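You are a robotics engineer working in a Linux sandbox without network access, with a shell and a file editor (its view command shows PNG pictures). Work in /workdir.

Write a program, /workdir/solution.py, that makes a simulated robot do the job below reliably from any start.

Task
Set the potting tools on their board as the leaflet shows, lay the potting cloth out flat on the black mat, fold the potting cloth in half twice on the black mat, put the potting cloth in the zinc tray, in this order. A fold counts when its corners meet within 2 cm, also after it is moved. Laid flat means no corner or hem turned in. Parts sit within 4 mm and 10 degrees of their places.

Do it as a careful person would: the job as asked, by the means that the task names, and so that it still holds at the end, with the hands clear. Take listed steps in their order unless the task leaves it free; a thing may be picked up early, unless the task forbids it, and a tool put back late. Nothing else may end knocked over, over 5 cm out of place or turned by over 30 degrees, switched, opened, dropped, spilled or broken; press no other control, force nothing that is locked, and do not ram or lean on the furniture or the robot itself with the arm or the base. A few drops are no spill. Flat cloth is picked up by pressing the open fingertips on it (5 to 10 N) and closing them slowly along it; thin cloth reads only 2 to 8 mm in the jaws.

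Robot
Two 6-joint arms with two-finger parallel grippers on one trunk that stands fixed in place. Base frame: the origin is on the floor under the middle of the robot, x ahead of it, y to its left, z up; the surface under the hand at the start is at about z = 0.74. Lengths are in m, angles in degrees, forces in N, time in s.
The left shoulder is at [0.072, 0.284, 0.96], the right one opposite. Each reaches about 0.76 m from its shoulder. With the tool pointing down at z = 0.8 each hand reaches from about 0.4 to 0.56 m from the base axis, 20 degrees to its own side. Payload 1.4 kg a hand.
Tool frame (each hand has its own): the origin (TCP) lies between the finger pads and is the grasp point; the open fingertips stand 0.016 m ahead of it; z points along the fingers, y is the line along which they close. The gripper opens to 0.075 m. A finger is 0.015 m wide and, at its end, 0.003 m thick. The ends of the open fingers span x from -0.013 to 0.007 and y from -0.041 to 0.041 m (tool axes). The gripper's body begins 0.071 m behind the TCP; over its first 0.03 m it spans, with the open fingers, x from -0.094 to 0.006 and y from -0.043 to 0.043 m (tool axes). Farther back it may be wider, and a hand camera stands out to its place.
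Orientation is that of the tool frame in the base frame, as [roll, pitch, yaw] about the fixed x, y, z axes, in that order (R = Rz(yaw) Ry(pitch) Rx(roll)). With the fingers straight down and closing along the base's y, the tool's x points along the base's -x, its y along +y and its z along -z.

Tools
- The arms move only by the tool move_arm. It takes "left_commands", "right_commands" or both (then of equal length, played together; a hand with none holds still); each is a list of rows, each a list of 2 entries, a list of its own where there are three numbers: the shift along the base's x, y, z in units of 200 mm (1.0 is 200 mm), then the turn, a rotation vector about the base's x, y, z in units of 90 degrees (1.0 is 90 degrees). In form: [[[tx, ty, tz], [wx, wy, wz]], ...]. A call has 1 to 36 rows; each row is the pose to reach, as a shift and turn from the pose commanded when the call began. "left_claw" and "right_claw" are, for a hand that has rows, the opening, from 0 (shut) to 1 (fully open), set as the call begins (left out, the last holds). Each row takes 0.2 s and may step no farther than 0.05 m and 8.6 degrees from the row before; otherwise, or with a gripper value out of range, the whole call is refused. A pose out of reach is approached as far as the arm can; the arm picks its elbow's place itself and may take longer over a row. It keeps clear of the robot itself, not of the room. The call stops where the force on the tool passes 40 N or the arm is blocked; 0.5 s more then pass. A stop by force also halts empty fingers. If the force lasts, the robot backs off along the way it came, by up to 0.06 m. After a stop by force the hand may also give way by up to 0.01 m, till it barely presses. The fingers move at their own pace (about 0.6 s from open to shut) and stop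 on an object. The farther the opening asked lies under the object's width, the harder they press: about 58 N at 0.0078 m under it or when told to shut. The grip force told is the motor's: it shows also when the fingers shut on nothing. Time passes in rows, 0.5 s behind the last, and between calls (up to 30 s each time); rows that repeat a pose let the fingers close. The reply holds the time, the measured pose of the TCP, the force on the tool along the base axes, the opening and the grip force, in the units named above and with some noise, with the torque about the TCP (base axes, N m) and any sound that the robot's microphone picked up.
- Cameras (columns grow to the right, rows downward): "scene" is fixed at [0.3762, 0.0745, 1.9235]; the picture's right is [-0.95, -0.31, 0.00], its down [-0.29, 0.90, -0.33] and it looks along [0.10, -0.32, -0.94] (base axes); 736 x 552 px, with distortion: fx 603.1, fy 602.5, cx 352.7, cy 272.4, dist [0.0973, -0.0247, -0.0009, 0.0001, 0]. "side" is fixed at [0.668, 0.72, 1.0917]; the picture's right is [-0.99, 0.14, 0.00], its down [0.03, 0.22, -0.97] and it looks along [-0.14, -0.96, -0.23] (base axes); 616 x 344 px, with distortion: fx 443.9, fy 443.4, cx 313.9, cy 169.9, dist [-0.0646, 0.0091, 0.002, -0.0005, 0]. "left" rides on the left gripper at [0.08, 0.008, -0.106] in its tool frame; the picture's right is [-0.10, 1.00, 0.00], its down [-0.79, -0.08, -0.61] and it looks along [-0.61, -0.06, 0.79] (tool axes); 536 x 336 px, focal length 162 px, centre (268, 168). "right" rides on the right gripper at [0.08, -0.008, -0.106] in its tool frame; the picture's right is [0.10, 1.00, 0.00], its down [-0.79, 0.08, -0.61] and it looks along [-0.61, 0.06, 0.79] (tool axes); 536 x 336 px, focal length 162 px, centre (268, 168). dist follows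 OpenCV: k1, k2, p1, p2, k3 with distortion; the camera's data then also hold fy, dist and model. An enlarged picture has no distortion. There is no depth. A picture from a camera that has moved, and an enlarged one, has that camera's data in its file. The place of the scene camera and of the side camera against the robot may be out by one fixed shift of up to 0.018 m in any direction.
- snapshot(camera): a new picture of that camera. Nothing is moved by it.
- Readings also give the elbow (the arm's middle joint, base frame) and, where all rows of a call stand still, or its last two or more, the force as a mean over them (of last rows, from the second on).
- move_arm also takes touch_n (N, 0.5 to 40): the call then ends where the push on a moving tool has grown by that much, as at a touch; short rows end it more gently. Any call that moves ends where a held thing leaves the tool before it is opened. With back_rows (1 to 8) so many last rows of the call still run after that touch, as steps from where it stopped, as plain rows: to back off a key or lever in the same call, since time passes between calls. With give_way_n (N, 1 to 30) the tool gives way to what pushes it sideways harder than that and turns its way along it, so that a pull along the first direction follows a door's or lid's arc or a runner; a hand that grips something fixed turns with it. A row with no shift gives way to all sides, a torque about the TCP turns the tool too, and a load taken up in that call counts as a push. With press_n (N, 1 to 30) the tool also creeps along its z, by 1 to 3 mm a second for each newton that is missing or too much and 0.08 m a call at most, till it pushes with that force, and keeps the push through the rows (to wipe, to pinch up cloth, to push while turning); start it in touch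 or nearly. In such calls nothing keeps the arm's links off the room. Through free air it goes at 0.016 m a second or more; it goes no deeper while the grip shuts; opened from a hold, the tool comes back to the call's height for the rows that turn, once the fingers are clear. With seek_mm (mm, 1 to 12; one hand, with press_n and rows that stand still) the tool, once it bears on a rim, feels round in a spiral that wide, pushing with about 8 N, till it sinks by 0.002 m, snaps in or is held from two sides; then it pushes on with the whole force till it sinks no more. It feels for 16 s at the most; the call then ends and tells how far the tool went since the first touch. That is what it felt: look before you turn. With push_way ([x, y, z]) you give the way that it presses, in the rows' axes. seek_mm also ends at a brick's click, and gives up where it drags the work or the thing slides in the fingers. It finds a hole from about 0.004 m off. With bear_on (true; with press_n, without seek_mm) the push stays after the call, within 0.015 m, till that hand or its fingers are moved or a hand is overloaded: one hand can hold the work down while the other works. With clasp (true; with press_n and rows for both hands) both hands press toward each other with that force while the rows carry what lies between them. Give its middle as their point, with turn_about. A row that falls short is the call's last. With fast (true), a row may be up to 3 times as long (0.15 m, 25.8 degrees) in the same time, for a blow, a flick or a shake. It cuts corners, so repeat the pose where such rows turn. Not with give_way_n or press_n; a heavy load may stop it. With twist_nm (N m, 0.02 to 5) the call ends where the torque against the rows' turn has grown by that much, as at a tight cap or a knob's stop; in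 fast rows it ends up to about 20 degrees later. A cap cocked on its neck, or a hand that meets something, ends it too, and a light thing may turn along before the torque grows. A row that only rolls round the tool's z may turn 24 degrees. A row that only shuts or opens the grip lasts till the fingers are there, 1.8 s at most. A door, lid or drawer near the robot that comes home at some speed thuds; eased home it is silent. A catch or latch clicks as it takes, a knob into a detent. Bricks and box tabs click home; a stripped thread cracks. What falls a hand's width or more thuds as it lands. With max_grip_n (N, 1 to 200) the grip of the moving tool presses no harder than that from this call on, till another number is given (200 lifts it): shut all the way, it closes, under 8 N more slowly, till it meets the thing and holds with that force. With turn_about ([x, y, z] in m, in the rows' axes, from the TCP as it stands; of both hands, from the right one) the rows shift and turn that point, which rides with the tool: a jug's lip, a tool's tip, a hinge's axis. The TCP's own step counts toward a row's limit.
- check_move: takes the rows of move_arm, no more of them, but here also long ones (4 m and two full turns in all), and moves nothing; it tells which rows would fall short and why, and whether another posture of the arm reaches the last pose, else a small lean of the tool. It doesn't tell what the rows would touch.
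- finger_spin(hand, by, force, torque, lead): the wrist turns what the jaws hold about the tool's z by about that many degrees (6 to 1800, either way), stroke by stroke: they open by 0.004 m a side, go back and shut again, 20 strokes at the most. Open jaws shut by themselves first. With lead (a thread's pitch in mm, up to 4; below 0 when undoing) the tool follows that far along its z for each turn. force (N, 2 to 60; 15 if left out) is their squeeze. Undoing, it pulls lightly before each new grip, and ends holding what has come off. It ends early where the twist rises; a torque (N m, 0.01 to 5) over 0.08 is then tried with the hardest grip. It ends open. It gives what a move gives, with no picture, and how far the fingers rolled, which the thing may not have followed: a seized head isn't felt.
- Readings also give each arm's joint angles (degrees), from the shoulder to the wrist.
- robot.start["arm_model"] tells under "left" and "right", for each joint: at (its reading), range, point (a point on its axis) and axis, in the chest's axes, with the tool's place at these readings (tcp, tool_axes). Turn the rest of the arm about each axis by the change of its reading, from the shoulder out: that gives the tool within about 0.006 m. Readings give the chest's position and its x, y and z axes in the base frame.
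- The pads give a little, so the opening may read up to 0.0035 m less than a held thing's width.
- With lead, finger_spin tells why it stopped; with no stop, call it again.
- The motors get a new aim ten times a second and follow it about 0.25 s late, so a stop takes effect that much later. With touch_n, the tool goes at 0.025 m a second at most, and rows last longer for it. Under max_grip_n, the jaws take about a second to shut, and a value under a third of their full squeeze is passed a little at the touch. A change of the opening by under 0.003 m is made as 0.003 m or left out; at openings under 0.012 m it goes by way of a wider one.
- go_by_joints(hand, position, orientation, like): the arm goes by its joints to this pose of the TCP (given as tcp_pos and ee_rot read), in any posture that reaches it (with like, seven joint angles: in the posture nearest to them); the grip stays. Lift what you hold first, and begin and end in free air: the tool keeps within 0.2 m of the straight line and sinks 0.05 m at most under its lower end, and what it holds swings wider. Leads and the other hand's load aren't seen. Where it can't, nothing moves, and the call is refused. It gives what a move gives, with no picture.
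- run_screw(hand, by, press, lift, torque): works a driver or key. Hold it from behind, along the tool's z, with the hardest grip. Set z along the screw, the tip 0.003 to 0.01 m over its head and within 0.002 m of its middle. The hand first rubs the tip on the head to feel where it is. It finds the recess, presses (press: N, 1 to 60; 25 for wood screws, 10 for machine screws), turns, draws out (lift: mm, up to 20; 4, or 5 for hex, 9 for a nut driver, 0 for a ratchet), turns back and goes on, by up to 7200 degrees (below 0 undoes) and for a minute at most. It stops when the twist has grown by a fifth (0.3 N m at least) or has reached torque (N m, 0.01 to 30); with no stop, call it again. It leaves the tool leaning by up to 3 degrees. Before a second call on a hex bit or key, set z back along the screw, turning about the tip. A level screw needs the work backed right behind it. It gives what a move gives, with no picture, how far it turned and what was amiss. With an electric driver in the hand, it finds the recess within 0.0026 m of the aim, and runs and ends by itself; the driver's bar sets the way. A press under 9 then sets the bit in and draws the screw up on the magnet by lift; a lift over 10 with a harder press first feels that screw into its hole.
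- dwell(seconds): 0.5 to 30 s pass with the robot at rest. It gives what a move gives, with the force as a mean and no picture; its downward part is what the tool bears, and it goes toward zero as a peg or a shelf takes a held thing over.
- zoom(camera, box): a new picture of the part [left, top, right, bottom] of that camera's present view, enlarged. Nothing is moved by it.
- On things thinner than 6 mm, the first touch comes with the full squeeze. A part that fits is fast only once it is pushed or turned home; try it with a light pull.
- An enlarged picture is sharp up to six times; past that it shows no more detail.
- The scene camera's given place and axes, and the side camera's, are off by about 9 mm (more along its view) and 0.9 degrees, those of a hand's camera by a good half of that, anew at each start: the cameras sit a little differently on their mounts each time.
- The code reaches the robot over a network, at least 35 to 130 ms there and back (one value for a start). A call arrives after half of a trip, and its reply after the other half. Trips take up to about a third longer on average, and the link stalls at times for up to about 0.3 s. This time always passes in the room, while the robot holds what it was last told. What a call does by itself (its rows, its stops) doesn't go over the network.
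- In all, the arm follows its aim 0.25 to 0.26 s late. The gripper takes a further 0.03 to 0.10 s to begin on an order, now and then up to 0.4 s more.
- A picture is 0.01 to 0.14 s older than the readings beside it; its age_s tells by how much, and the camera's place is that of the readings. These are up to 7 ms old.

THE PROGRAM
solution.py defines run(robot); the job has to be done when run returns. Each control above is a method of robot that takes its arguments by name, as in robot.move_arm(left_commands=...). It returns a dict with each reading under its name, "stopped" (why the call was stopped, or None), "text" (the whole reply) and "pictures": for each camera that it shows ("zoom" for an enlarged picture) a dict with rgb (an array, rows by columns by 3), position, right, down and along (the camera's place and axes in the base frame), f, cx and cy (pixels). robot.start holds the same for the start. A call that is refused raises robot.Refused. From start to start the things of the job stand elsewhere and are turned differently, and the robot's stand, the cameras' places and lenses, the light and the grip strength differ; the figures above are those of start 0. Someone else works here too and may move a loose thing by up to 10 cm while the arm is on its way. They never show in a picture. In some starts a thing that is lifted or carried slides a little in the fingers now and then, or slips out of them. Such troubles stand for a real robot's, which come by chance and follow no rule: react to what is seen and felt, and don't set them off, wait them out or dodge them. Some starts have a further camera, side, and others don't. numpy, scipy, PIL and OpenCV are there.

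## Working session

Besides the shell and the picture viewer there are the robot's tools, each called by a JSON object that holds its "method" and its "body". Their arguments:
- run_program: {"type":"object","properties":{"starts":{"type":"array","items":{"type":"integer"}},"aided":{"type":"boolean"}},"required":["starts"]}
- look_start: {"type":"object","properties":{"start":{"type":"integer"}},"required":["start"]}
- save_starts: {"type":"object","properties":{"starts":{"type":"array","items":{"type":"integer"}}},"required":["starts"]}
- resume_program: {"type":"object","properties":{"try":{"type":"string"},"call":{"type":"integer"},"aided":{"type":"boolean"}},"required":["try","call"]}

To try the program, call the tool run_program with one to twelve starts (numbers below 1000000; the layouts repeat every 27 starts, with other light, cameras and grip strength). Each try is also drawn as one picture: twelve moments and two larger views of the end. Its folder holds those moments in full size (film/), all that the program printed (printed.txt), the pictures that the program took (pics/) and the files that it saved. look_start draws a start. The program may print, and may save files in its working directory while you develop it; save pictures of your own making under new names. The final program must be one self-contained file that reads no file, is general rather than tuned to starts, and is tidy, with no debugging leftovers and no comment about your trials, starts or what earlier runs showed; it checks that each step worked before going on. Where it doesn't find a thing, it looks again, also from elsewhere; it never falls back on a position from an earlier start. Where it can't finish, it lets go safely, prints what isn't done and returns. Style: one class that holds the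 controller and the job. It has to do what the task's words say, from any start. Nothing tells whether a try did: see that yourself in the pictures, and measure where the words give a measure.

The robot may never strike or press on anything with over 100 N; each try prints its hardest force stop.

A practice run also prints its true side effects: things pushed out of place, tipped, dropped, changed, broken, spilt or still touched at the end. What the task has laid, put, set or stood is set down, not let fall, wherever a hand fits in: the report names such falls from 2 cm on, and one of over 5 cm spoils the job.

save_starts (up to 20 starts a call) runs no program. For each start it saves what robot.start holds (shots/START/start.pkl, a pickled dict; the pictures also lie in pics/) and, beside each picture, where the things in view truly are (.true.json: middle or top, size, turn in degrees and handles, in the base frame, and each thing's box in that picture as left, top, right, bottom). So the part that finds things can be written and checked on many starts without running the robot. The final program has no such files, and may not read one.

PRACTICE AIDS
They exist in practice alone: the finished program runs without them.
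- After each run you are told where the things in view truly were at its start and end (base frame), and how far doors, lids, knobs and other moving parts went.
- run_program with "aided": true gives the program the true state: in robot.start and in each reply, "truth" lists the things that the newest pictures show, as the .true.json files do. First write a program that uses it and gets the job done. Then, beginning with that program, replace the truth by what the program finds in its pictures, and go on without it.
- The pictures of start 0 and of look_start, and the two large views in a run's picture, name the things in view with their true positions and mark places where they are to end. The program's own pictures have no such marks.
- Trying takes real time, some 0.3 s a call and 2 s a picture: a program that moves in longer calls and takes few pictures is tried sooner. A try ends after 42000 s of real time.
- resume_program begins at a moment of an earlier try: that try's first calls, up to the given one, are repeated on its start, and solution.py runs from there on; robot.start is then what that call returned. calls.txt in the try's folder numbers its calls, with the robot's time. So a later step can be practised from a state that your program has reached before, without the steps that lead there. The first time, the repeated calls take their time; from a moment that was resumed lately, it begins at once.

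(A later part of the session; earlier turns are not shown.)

View /workdir/tmp/m.png

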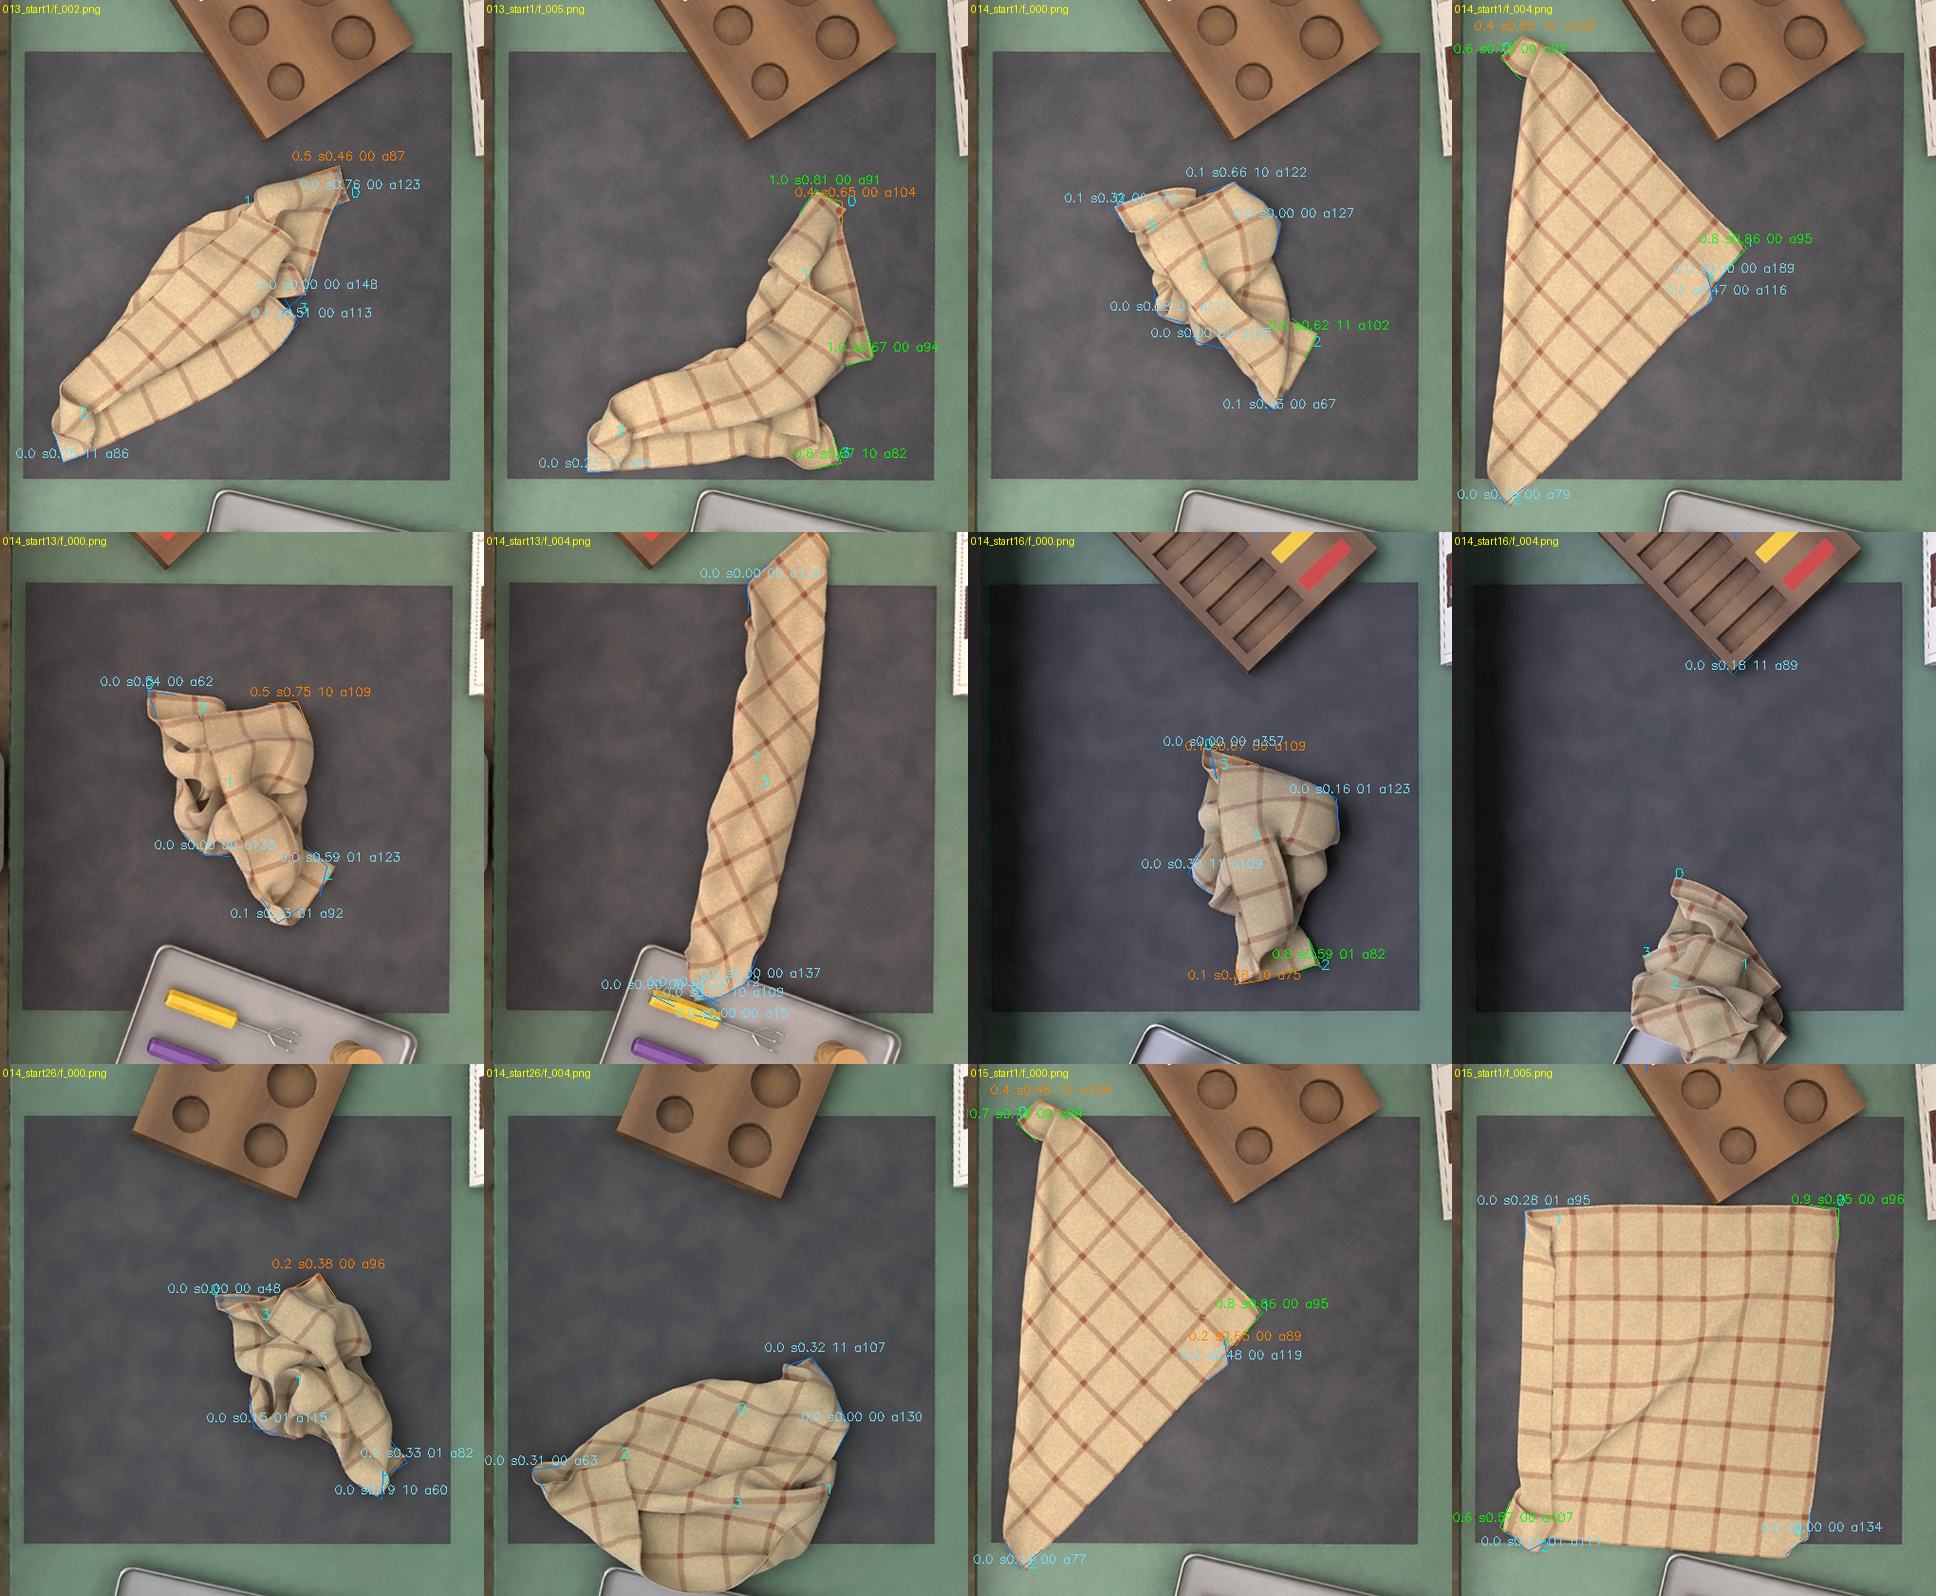

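```bash
cd /workdir && python3 - <<'EOF'
import re
s=open('src/h_plan.py').read()
a=s.index('    def plan_carry(');b=s.index('    def follow(')
s=s[:a]+'''    def plan_carry(self, hand, points, start, wishes, gap=0.01):
        """Tool poses, near the wished axes, that lead the fingertips from a start pose through points; and their cost."""
        last = self.angles_for(hand, start)[0][None]
        body = hand_balls(gap)
        body = body[body[:, 2] < -0.005]
        totals, layers = np.zeros(1), []
        for p, wish in zip(points, wishes):
            T = tip_poses(turn([0, 0, heading(p - SHOULDER[hand])]) @ STANCES, p)
            q, slack = self.angles_for(hand, T)
            cost = 0.7 * (1 - T[:, :3, 1] @ wish[:, 1]) + 0.7 * (1 - T[:, :3, 2] @ wish[:, 2]) + 3 * np.maximum(0.2 - slack, 0)
            best = np.argsort(cost + 100 * (slack < 0.04))[:min(250, (slack >= 0.04).sum())]
            if not len(best):
                return None, math.inf
            T, q = T[best], q[best]
            room = self.clearance(hand, T, q, gap, skip=("table", OTHER[hand]))
            room = np.minimum(room, (placed(T, body[:, :3])[..., 2] - body[:, 3]).min(1) - MAT_Z + 0.018)
            cost = cost[best] + 60 * np.maximum(0.028 - room, 0) + 50 * (room < 0.008)
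            steps = totals + 3 * (((q[:, None] - last) * [1, 1, 1, 1, 1, 0.6]) ** 2).sum(2)
            layers.append((T, steps.argmin(1)))
            totals, last = steps.min(1) + cost, q
        k, poses = totals.argmin(), []
        for T, back in layers[::-1]:
            poses.insert(0, T[k])
            k = back[k]
        return poses, float(totals.min())

'''+s[b:]
a=s.index('    def carry(')
s=s[:a]+'''    def plan_routes(self, starts, routes, axes=None):
        """Plans the fingertips' polylines from start poses; axes are the wished tool axes at their corners."""
        plans, total = {}, 0.0
        points, at = waypoints([[apply(starts[h], FINGERTIP), *routes[h]] for h in routes], 0.06)
        for h, p in zip(routes, points):
            marks = [pose(R) for R in [starts[h][:3, :3], *(axes[h] if axes else [starts[h][:3, :3]] * len(routes[h]))]]
            wishes = [blend(marks[math.ceil(s) - 1], marks[math.ceil(s)], s - math.ceil(s) + 1)[:3, :3] for s in at]
            plans[h], cost = self.plan_carry(h, p, starts[h], wishes)
            total += cost
        return plans, total

    def carry(self, routes, axes=None, step=0.03, **options):
        """Leads the fingertips of one or both hands along polylines; returns False if there is no clear way."""
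        plans, cost = self.plan_routes({h: self.where(h) for h in routes}, routes, axes)
        if cost < 50:
            self.follow(plans, step, **options)
        return cost < 50
'''
open('src/h_plan.py','w').write(s)
s=open('src/d_space.py').read()
a=s.index('def waypoints(')
s=s[:a]+'''def waypoints(corners, spacing):
    """The polylines of one or two hands (hands x corners x 3) cut up in step, and each cut's place among the corners."""
    corners = np.asarray(corners, float)
    parts, places = [], []
    for i in range(corners.shape[1] - 1):
        count = math.ceil(np.linalg.norm(corners[:, i + 1] - corners[:, i], axis=1).max() / spacing + 1e-6)
        s = (np.arange(count) + 1) / count
        parts.append(corners[:, i, None] * (1 - s[:, None]) + corners[:, i + 1, None] * s[:, None])
        places.append(i + s)
    return np.concatenate(parts, 1), np.concatenate(places)
'''
open('src/d_space.py','w').write(s)
EOF
cat > src/p_cloth.py <<'EOF'

    # ------------------------------------------------------------ handling the cloth

    def scene_zoom(self, points):
        """An enlarged scene picture that holds these points."""
        whole = moved_camera(camera_of(self.robot.start["pictures"]["scene"]), self.scene_pose)
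        pixels, size = project(whole, points), whole.rgb.shape[1::-1]
        return self.picture("scene", [*np.maximum(pixels.min(0), 0), *np.minimum(pixels.max(0), size)])

    def look_at_cloth(self):
        """The cloth as the scene camera shows it on and round the mat, or None."""
        grid = lift_to(plan_points(self.mat[:2, 3], 0.36), MAT_Z + 0.002)
        cam = self.scene_zoom(grid[::len(grid) - 1, ::len(grid) - 1].reshape(-1, 3))
        hidden = cam.covered.astype(np.uint8)
        paint_hull(hidden, cam, apply(self.board, box_corners([0, 0, -0.01], [*BOARD_HALF + 0.003, 0.011])))
        pixels = project(cam, grid)
        tones, unknown = sample(cam.tones, pixels), (sample(hidden, pixels) > 0) | ~in_view(cam, pixels)
        on_mat = (np.abs(apply(inverse(self.mat), grid)[..., :2]) < MAT_HALF + 0.004).all(2)
        if self.backdrop is None:
            bare = on_mat & ~unknown & (tones[..., 0] - tones[..., 1] < 0.12)
            self.mat_tone = np.r_[np.median(tones[bare], 0)[:2] - [0.02, 0.02], 0].astype(np.float32)
            warm = cv2.blur((tones - self.mat_tone) @ np.float32([1, -1, 0]), (5, 5)) > 0.14
            warm &= (cv2.blur(tones[..., 0] - self.mat_tone[0], (5, 5)) > 0.02) & ~on_mat & ~unknown
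            self.backdrop = cv2.dilate(cv2.morphologyEx(warm.astype(np.uint8), cv2.MORPH_OPEN, np.ones((5, 5))), np.ones((7, 7))) > 0
        view = cloth_view(grid[0, 0, :2], tones - self.mat_tone, unknown | self.backdrop)
        if view: view.rgb = sample(cam.rgb, pixels)  # DEV
        return view

    def pinch_pose(self, hand, point, along, gap, play=0.25):
        """The best tool pose that sets both fingertips on the mat, closing about along a heading, and its cost."""
        options = [(off, hand_axes(along + off + side, lean)) for off in np.linspace(-play, play, 5)
                   for side in (-math.pi / 2, math.pi / 2) for lean in np.radians(np.arange(-32, 37, 4))]
        T = tip_poses(np.array([R for _, R in options]), lift_to(point, MAT_Z))
        slack, room = self.pose_quality(hand, T, gap, skip=("table", OTHER[hand]))
        above = pose(p=0.06 * UP) @ T
        slack = np.minimum(slack, self.angles_for(hand, above)[1])
        cost = (3 * np.abs([off for off, _ in options]) + 4 * (1 + T[:, 2, 2]) + 4 * np.maximum(0.25 - slack, 0)
                + 60 * np.maximum(0.03 - room, 0) + 50 * ((slack < 0.03) | (room < 0.006)))
        return T[cost.argmin()], float(cost.min())

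    def work_jaws(self, hands, gap, rows=1, **options):
        """Sets the opening while the arms keep their aim."""
        call = {}
        for h in hands:
            call[h + "_commands"], call[h + "_claw"] = [[[0, 0, 0], [0, 0, 0]]] * rows, min(1.0, gap / FULL_GAP)
        self.reading = self.robot.move_arm(**call, **options)
        if "press_n" in options or self.reading["stopped"]:
            for h in hands:
                q = self.motor_angles(h)
                lead = push_offset(h, q, -(options.get("press_n", 0) + 3) * UP) if "press_n" in options else 0
                self.aim[h], self.aim_lost[h] = q + lead, True

    def pinch(self, hand, T, gap, press=7, over=0.0):
        """Presses the open fingertips on the cloth, shuts them slowly and lifts a little; tells whether they hold cloth."""
        self.travel(hand, self.angles_for(hand, shifted(T, (0.06 + over) * UP))[0], gap, still=0)
        self.follow({hand: [shifted(T, (0.01 + over) * UP)]}, 0.03)
        self.settle(hand, shifted(T, (0.01 + over) * UP), 0.0015, 2)
        self.follow({hand: [shifted(T, 0.002 * UP)]}, 0.008, free=False, still=0)
        pressing = {"press_n": press, "push_way": [0, 0, -1]}
        self.work_jaws([hand], gap, 3, **pressing)
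        self.pressed = self.tip(hand)  # DEV
        self.work_jaws([hand], 0, max_grip_n=6, **pressing)
        self.work_jaws([hand], 0, max_grip_n=25, **pressing)
        self.shut = self.tip(hand)  # DEV
        self.follow({hand: [shifted(self.where(hand), 0.03 * UP)]}, 0.015)
        return self.gap(hand) > 0.001

    def let_go(self, hands, gap=0.04):
        self.work_jaws(hands, gap)
        self.follow({h: [shifted(self.where(h), 0.07 * UP)] for h in hands}, 0.025, still=0)

    def stretch(self, longest):
        """Draws the hands apart until the cloth between them is taut; gives their distance then."""
        poses = {h: self.where(h) for h in HANDS}
        span = self.tip("left") - self.tip("right")
        wanted = reached = norm(span)
        while wanted < longest and wanted - reached < 0.02:
            wanted += 0.025
            self.follow({h: [shifted(poses[h], SIDE[h] * unit(span) * (wanted - norm(span)) / 2)] for h in HANDS}, 0.02, free=False)
            reached = norm(self.tip("left") - self.tip("right"))
            log('   stretch %.3f %.3f' % (wanted, reached), self.reading['left_ft_force'], self.reading['right_ft_force'])  # DEV
        return reached
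EOF
sed -i 's/        self.mat = self.board = self.tray = None/        self.mat = self.board = self.tray = None\n        self.backdrop = self.mat_tone = None/' src/g_arms.py
cat > exp/clib.py <<'EOF'
def draw_view(v,truth=None):
    im=np.ascontiguousarray(v.rgb[::-1]);H=im.shape[0]
    def px(p): q=(np.asarray(p)[:2]-v.origin)/PLAN_STEP;return int(q[0]),int(H-1-q[1])
    for c in v.corners:
        col=(0,255,0) if c.own>.5 else (255,128,0) if c.own>.1 else (0,128,255)
        for s in c.sides: cv2.line(im,px(c.tip),px(c.tip+.02*s),col,1)
    if truth is not None:
        for k,p in enumerate(truth): cv2.putText(im,str(k),px(p),0,.5,(0,255,255))
    for p in getattr(v,'marks',[]): cv2.circle(im,px(p),3,(255,0,255),-1)
    return im[60:-60,60:-60]
def true_corners(j): return np.array(j.robot.truth['potting cloth']['own_corners'])
def top(j,label=''):
    if not hasattr(j,'backdrop'): j.backdrop=None
    v=j.look_at_cloth();t=j.robot.truth['potting cloth'];C=true_corners(j)
    frame(draw_view(v,C),'%s %.2f %.2f'%(label,t['lies_open'],v.share))
    log(label,'corners',np.round(C*1e3).astype(int).tolist(),t['lies_open'],t['top_z'],'t %.0f'%j.reading['clock'],'n',j.robot.n)
    return v,C
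def side(j,label='',name='side',box=None):
    frame(j.picture(name,box).rgb,label)
    log(label,'corners',np.round(true_corners(j)*1e3).astype(int).tolist(),'tips',j.tip('left'),j.tip('right'),j.gap('left'),j.gap('right'))
def side_zoom(j,label,p,half=.08):
    c=camera_of(j.robot.snapshot(camera='side')['pictures']['side']);side(j,label,'side',box_round(c,box_corners(p,half),0))
def hem_pinch(j,h,tip,u,n,gap=.035,inset=.006,end=.009):
    for k in range(3):
        p=tip+u*(gap/2+end)+n*(inset+.003*k)
        T,c=j.pinch_pose(h,p,heading(u),gap,.1);ok=j.pinch(h,T,gap)
        log(h,'pinch cost %.1f'%c,'lean',round(np.degrees(np.arccos(-T[2,2]))),ok,j.gap(h),(j.pressed-apply(T,FINGERTIP))*1e3,(j.shut-apply(T,FINGERTIP))*1e3,(j.tip(h)-j.shut)*1e3)
        frame(j.picture(h,[188,90,348,190]).rgb,'lift')
        if ok: return True
        j.work_jaws([h],gap)
EOF
cat > exp/d1.py <<'EOF'
def run(robot):
    j=restore(robot)
    v,C=top(j,'start');C=C[:,:2]
    u=unit(C[3]-C[0]);n=np.array([-1.,0]);n=across(u)*np.sign(across(u)@n)
    hem_pinch(j,'left',C[0],u,n)
    j.carry({'left':[j.tip('left')+np.r_[u*.03,0]]})
    hem_pinch(j,'right',C[0]+u*.345,-u,n,end=.012)
    c=j.mat[:3,3]+[0,-.04,0];w=.12
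    R=lambda a:hand_axes(0,math.radians(a))
    log(j.carry({h:[j.tip(h)+[-.05,0,.15],c+[.1,SIDE[h]*w,.40]] for h in HANDS},{h:[R(40),R(70)] for h in HANDS}))
    w=j.stretch(.36)/2-.004
    side(j,'hang')
    log(j.carry({h:[c+[.25,SIDE[h]*w,.36],c+[.23,SIDE[h]*w,.31],c+[.13,SIDE[h]*w,.29]] for h in HANDS},{h:[R(70)]*3 for h in HANDS},free=False))
    side(j,'touch')
    log(j.carry({h:[c+[-.13,SIDE[h]*w,.04],c+[-.17,SIDE[h]*w,.014]] for h in HANDS},{h:[R(45)]*2 for h in HANDS},free=False))
    log('lean',[np.degrees(np.arccos(-j.where(h)[2,2])) for h in HANDS])
    side_zoom(j,'end',j.tip('left'))
    j.work_jaws(HANDS,.035)
    side_zoom(j,'open',j.tip('left'))
    j.let_go(HANDS,.035);j.park()
    top(j,'laid');checkpoint(j)
EOF
./mk.sh clib d1 && python3 -c "import ast;ast.parse(open('solution.py').read())"
```

```text
(no output)
```

{"method": "resume_program", "body": {"try": "015_start1", "call": 99, "aided": true}}

```text
start 1: the program crashed; ended at 204 s after 0 calls; force stops 0; side effects: none; picture: runs/020_start1/film.png
truly, at the start (base frame, m): tool board middle [0.442, 0.427, 0.751], turned -147.0 degrees; red mini spade middle [0.462, -0.362, 0.753], turned -13.0 degrees; yellow mini rake middle [0.497, -0.204, 0.754], turned -13.0 degrees; blue mini brush middle [0.448, -0.414, 0.753], turned -13.0 degrees; purple mini dibber middle [0.484, -0.256, 0.753], turned -13.0 degrees; white mini fork middle [0.474, -0.309, 0.753], turned -13.0 degrees; squeeze bottle middle [0.593, -0.374, 0.807], turned -103.0 degrees; air blower middle [0.576, -0.446, 0.8], turned -103.0 degrees; sealed powder tub middle [0.609, -0.302, 0.767], turned -103.0 degrees; twine spool middle [0.625, -0.23, 0.769], turned -103.0 degrees; potting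 cloth middle [0.44, 0.089, 0.764], its own corners [[0.339, 0.162, 0.743], [0.428, 0.092, 0.743], [0.546, 0.012, 0.743], [0.366, 0.131, 0.77]], 20% lying open; black mat top [0.436, 0.1, 0.742], turned -90.0 degrees; kit tray top [0.518, -0.319, 0.744], turned -103.0 degrees; zinc tray middle [0.518, -0.319, 0.748], turned -103.0 degrees
truly, at the end (base frame, m): tool board middle [0.442, 0.427, 0.751], turned -147.0 degrees; red mini spade middle [0.462, -0.362, 0.753], turned -13.0 degrees; yellow mini rake middle [0.497, -0.204, 0.754], turned -13.0 degrees; blue mini brush middle [0.448, -0.414, 0.753], turned -13.0 degrees; purple mini dibber middle [0.484, -0.256, 0.753], turned -13.0 degrees; white mini fork middle [0.474, -0.309, 0.753], turned -13.0 degrees; squeeze bottle middle [0.593, -0.374, 0.807], turned -103.0 degrees; air blower middle [0.576, -0.446, 0.8], turned -103.0 degrees; sealed powder tub middle [0.609, -0.302, 0.767], turned -103.0 degrees; twine spool middle [0.625, -0.23, 0.769], turned -103.0 degrees; potting cloth middle [0.401, 0.047, 0.744], its own corners [[0.588, 0.228, 0.743], [0.29, 0.208, 0.745], [0.277, -0.136, 0.741], [0.543, -0.12, 0.743]], 84% lying open; black mat top [0.436, 0.1, 0.742], turned -90.0 degrees; kit tray top [0.518, -0.319, 0.744], turned -103.0 degrees
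Traceback (most recent call last):
  File "solution.py", line 1267, in run
    v,C=top(j,'start');C=C[:,:2]
        ~~~^^^^^^^^^^^
  File "solution.py", line 1248, in top
    v=j.look_at_cloth();t=j.robot.truth['potting cloth'];C=true_corners(j)
  File "solution.py", line 1115, in look_at_cloth
    cam = self.scene_zoom(grid[::len(grid) - 1, ::len(grid) - 1].reshape(-1, 3))
  File "solution.py", line 1108, in scene_zoom
    whole = moved_camera(camera_of(self.robot.start["pictures"]["scene"]), self.scene_pose)
                                   ~~~~~~~~~~~~~~~~~~~~~~~~~~~~^^^^^^^^^
KeyError: 'scene'
```

```bash
cd /workdir && python3 fm.py 4 .65
```

```text
== 020_start1
restored /workdir/runs/015_start1/ck_99.pkl 0.0006242640687119006
```

View /workdir/tmp/m.png

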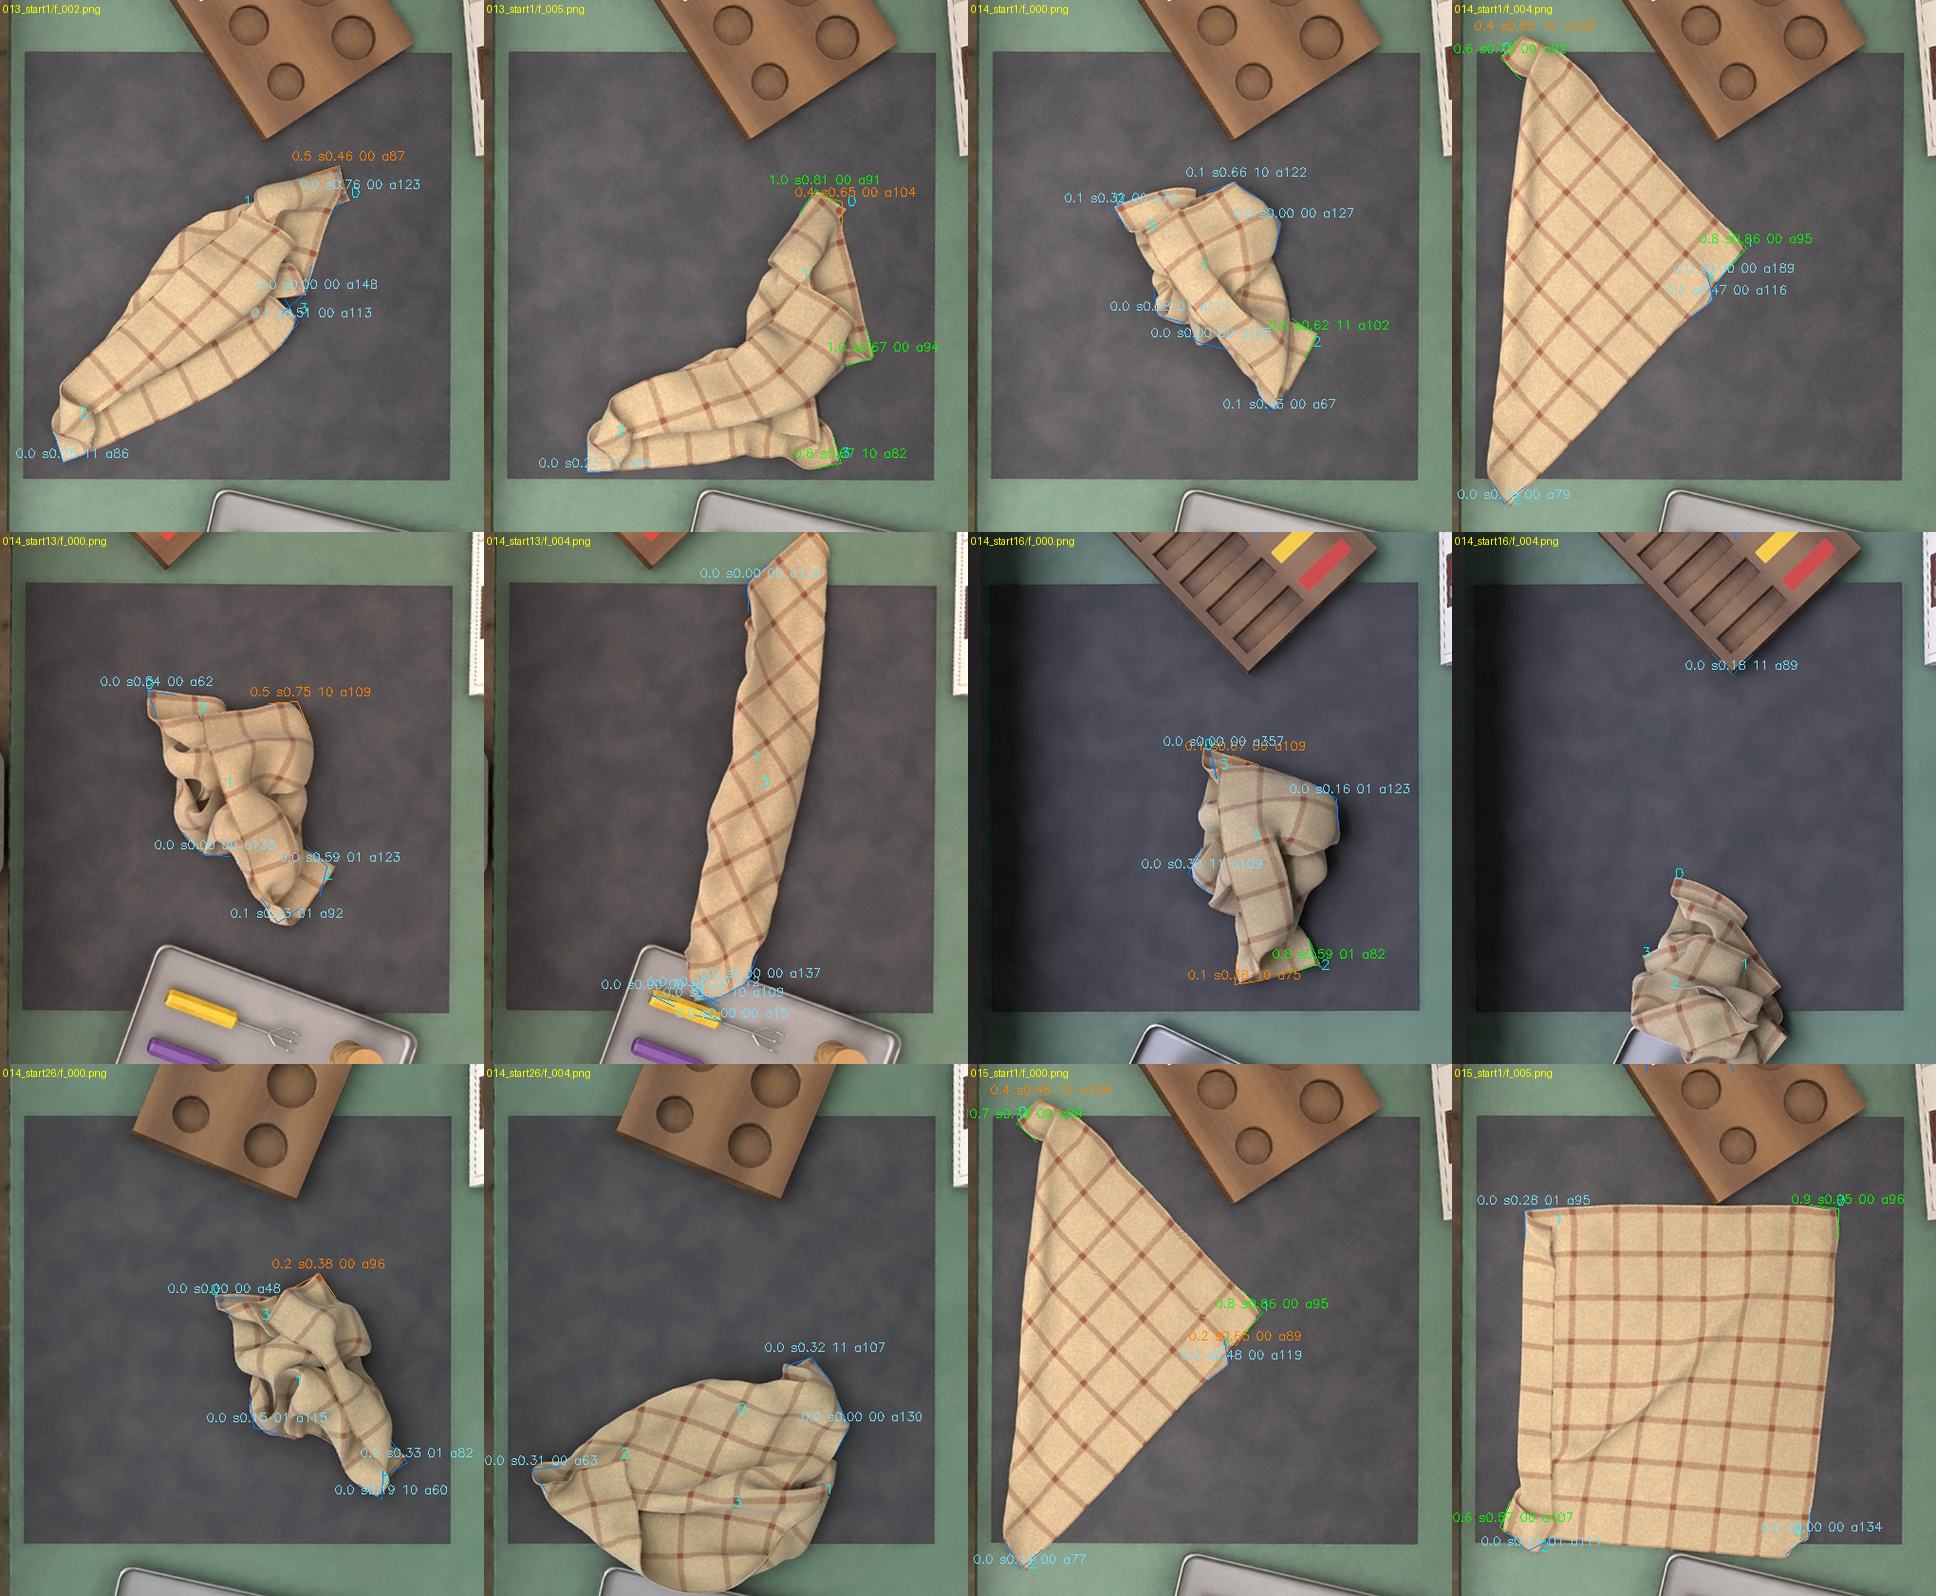

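```bash
cd /workdir && python3 - <<'EOF'
s=open('src/p_cloth.py').read()
s=s.replace('''whole = moved_camera(camera_of(self.robot.start["pictures"]["scene"]), self.scene_pose)''','whole = moved_camera(self.scene, self.scene_pose)')
open('src/p_cloth.py','w').write(s)
s=open('src/g_arms.py').read()
s=s.replace('        self.scene_pose = None\n','        self.scene, self.scene_pose = camera_of(robot.start["pictures"]["scene"]), None\n')
open('src/g_arms.py','w').write(s)
s=open('exp/devhead.py').read()
s=s.replace("j.reading = r\n    return j","j.reading = r\n    if not hasattr(j,'scene'): j.scene=camera_of(j.robot.snapshot(camera='scene')['pictures']['scene'])\n    return j")
open('exp/devhead.py','w').write(s)
s=open('fm.py').read()
s=s.replace("if F: montage","print(len(F),'frames')\nif F: montage")
open('fm.py','w').write(s)
EOF
./mk.sh clib d1
```

```text
(no output)
```

{"method": "resume_program", "body": {"try": "015_start1", "call": 99, "aided": true}}

```text
start 1: the program ran to its end; ended at 291 s after 53 calls; force stops 0; side effects: none; picture: runs/021_start1/film.png
truly, at the start (base frame, m): tool board middle [0.442, 0.427, 0.751], turned -147.0 degrees; red mini spade middle [0.462, -0.362, 0.753], turned -13.0 degrees; yellow mini rake middle [0.497, -0.204, 0.754], turned -13.0 degrees; blue mini brush middle [0.448, -0.414, 0.753], turned -13.0 degrees; purple mini dibber middle [0.484, -0.256, 0.753], turned -13.0 degrees; white mini fork middle [0.474, -0.309, 0.753], turned -13.0 degrees; squeeze bottle middle [0.593, -0.374, 0.807], turned -103.0 degrees; air blower middle [0.576, -0.446, 0.8], turned -103.0 degrees; sealed powder tub middle [0.609, -0.302, 0.767], turned -103.0 degrees; twine spool middle [0.625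, -0.23, 0.769], turned -103.0 degrees; potting cloth middle [0.44, 0.089, 0.764], its own corners [[0.339, 0.162, 0.743], [0.428, 0.092, 0.743], [0.546, 0.012, 0.743], [0.366, 0.131, 0.77]], 20% lying open; black mat top [0.436, 0.1, 0.742], turned -90.0 degrees; kit tray top [0.518, -0.319, 0.744], turned -103.0 degrees; zinc tray middle [0.518, -0.319, 0.748], turned -103.0 degrees
truly, at the end (base frame, m): tool board middle [0.442, 0.427, 0.751], turned -147.0 degrees; red mini spade middle [0.462, -0.362, 0.753], turned -13.0 degrees; yellow mini rake middle [0.497, -0.204, 0.754], turned -13.0 degrees; blue mini brush middle [0.448, -0.414, 0.753], turned -13.0 degrees; purple mini dibber middle [0.484, -0.256, 0.753], turned -13.0 degrees; white mini fork middle [0.474, -0.309, 0.753], turned -13.0 degrees; squeeze bottle middle [0.593, -0.374, 0.807], turned -103.0 degrees; air blower middle [0.576, -0.446, 0.8], turned -103.0 degrees; sealed powder tub middle [0.609, -0.302, 0.767], turned -103.0 degrees; twine spool middle [0.625, -0.23, 0.769], turned -103.0 degrees; potting cloth middle [0.366, 0.055, 0.745], its own corners [[0.273, 0.227, 0.747], [0.506, 0.241, 0.743], [0.548, -0.127, 0.743], [0.295, -0.092, 0.744]], 80% lying open; black mat top [0.436, 0.1, 0.742], turned -90.0 degrees; kit tray top [0.518, -0.319, 0.744], turned -103.0 degrees
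```

```bash
cd /workdir && python3 fm.py 4 .65
```

```text
== 021_start1
restored /workdir/runs/015_start1/ck_99.pkl 0.0006242640687119006
start corners [[588, 228, 743], [290, 208, 745], [277, -136, 741], [543, -120, 743]] 0.84 0.762 t 204 n 101
left pinch cost 0.1 lean 12 True 0.0022 [-7.335  4.155  0.885] [-1.948  2.165  0.399] [21.066 -4.224 39.887]
right pinch cost 0.1 lean 12 False 0.0 [ 5.68   1.567 -0.87 ] [ 7.815 -0.906 -3.505] [18.816  7.867 27.877]
right pinch cost 0.1 lean 12 True 0.0024 [-1.695 -1.336 -0.913] [ 0.8   -2.35  -1.828] [18.017  7.849 33.116]
True
   stretch 0.259 0.259 [2.8, -0.7, 2.0] [3.8, 1.8, 2.1]
   stretch 0.284 0.282 [0.9, -1.0, -2.1] [3.5, 2.7, 3.0]
   stretch 0.309 0.296 [0.4, -0.6, 0.0] [3.6, 2.1, 3.0]
   stretch 0.334 0.310 [3.5, -2.6, 3.0] [2.3, 4.4, 0.8]
hang corners [[544, 206, 1118], [499, 224, 856], [543, -105, 810], [557, -89, 1156]] tips [0.539 0.211 1.161] [ 0.531 -0.098  1.137] 0.002 0.0024
True
touch corners [[576, 223, 1001], [566, 220, 743], [649, -109, 743], [592, -77, 1051]] tips [0.566 0.204 1.041] [ 0.566 -0.088  1.031] 0.0018 0.0024
True
lean [np.float64(14.07339068722542), np.float64(14.386345841290739)]
end corners [[259, 218, 746], [506, 242, 743], [548, -127, 743], [294, -86, 744]] tips [0.265 0.204 0.765] [ 0.264 -0.086  0.758] 0.002 0.0024
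open corners [[273, 227, 747], [506, 241, 743], [548, -127, 743], [295, -92, 744]] tips [0.265 0.209 0.765] [ 0.263 -0.087  0.757] 0.0349 0.0354
laid corners [[273, 227, 747], [506, 241, 743], [548, -127, 743], [295, -92, 744]] 0.8 0.768 t 290 n 151
CHECKPOINT  call 152 clock 291.3

9 frames
```

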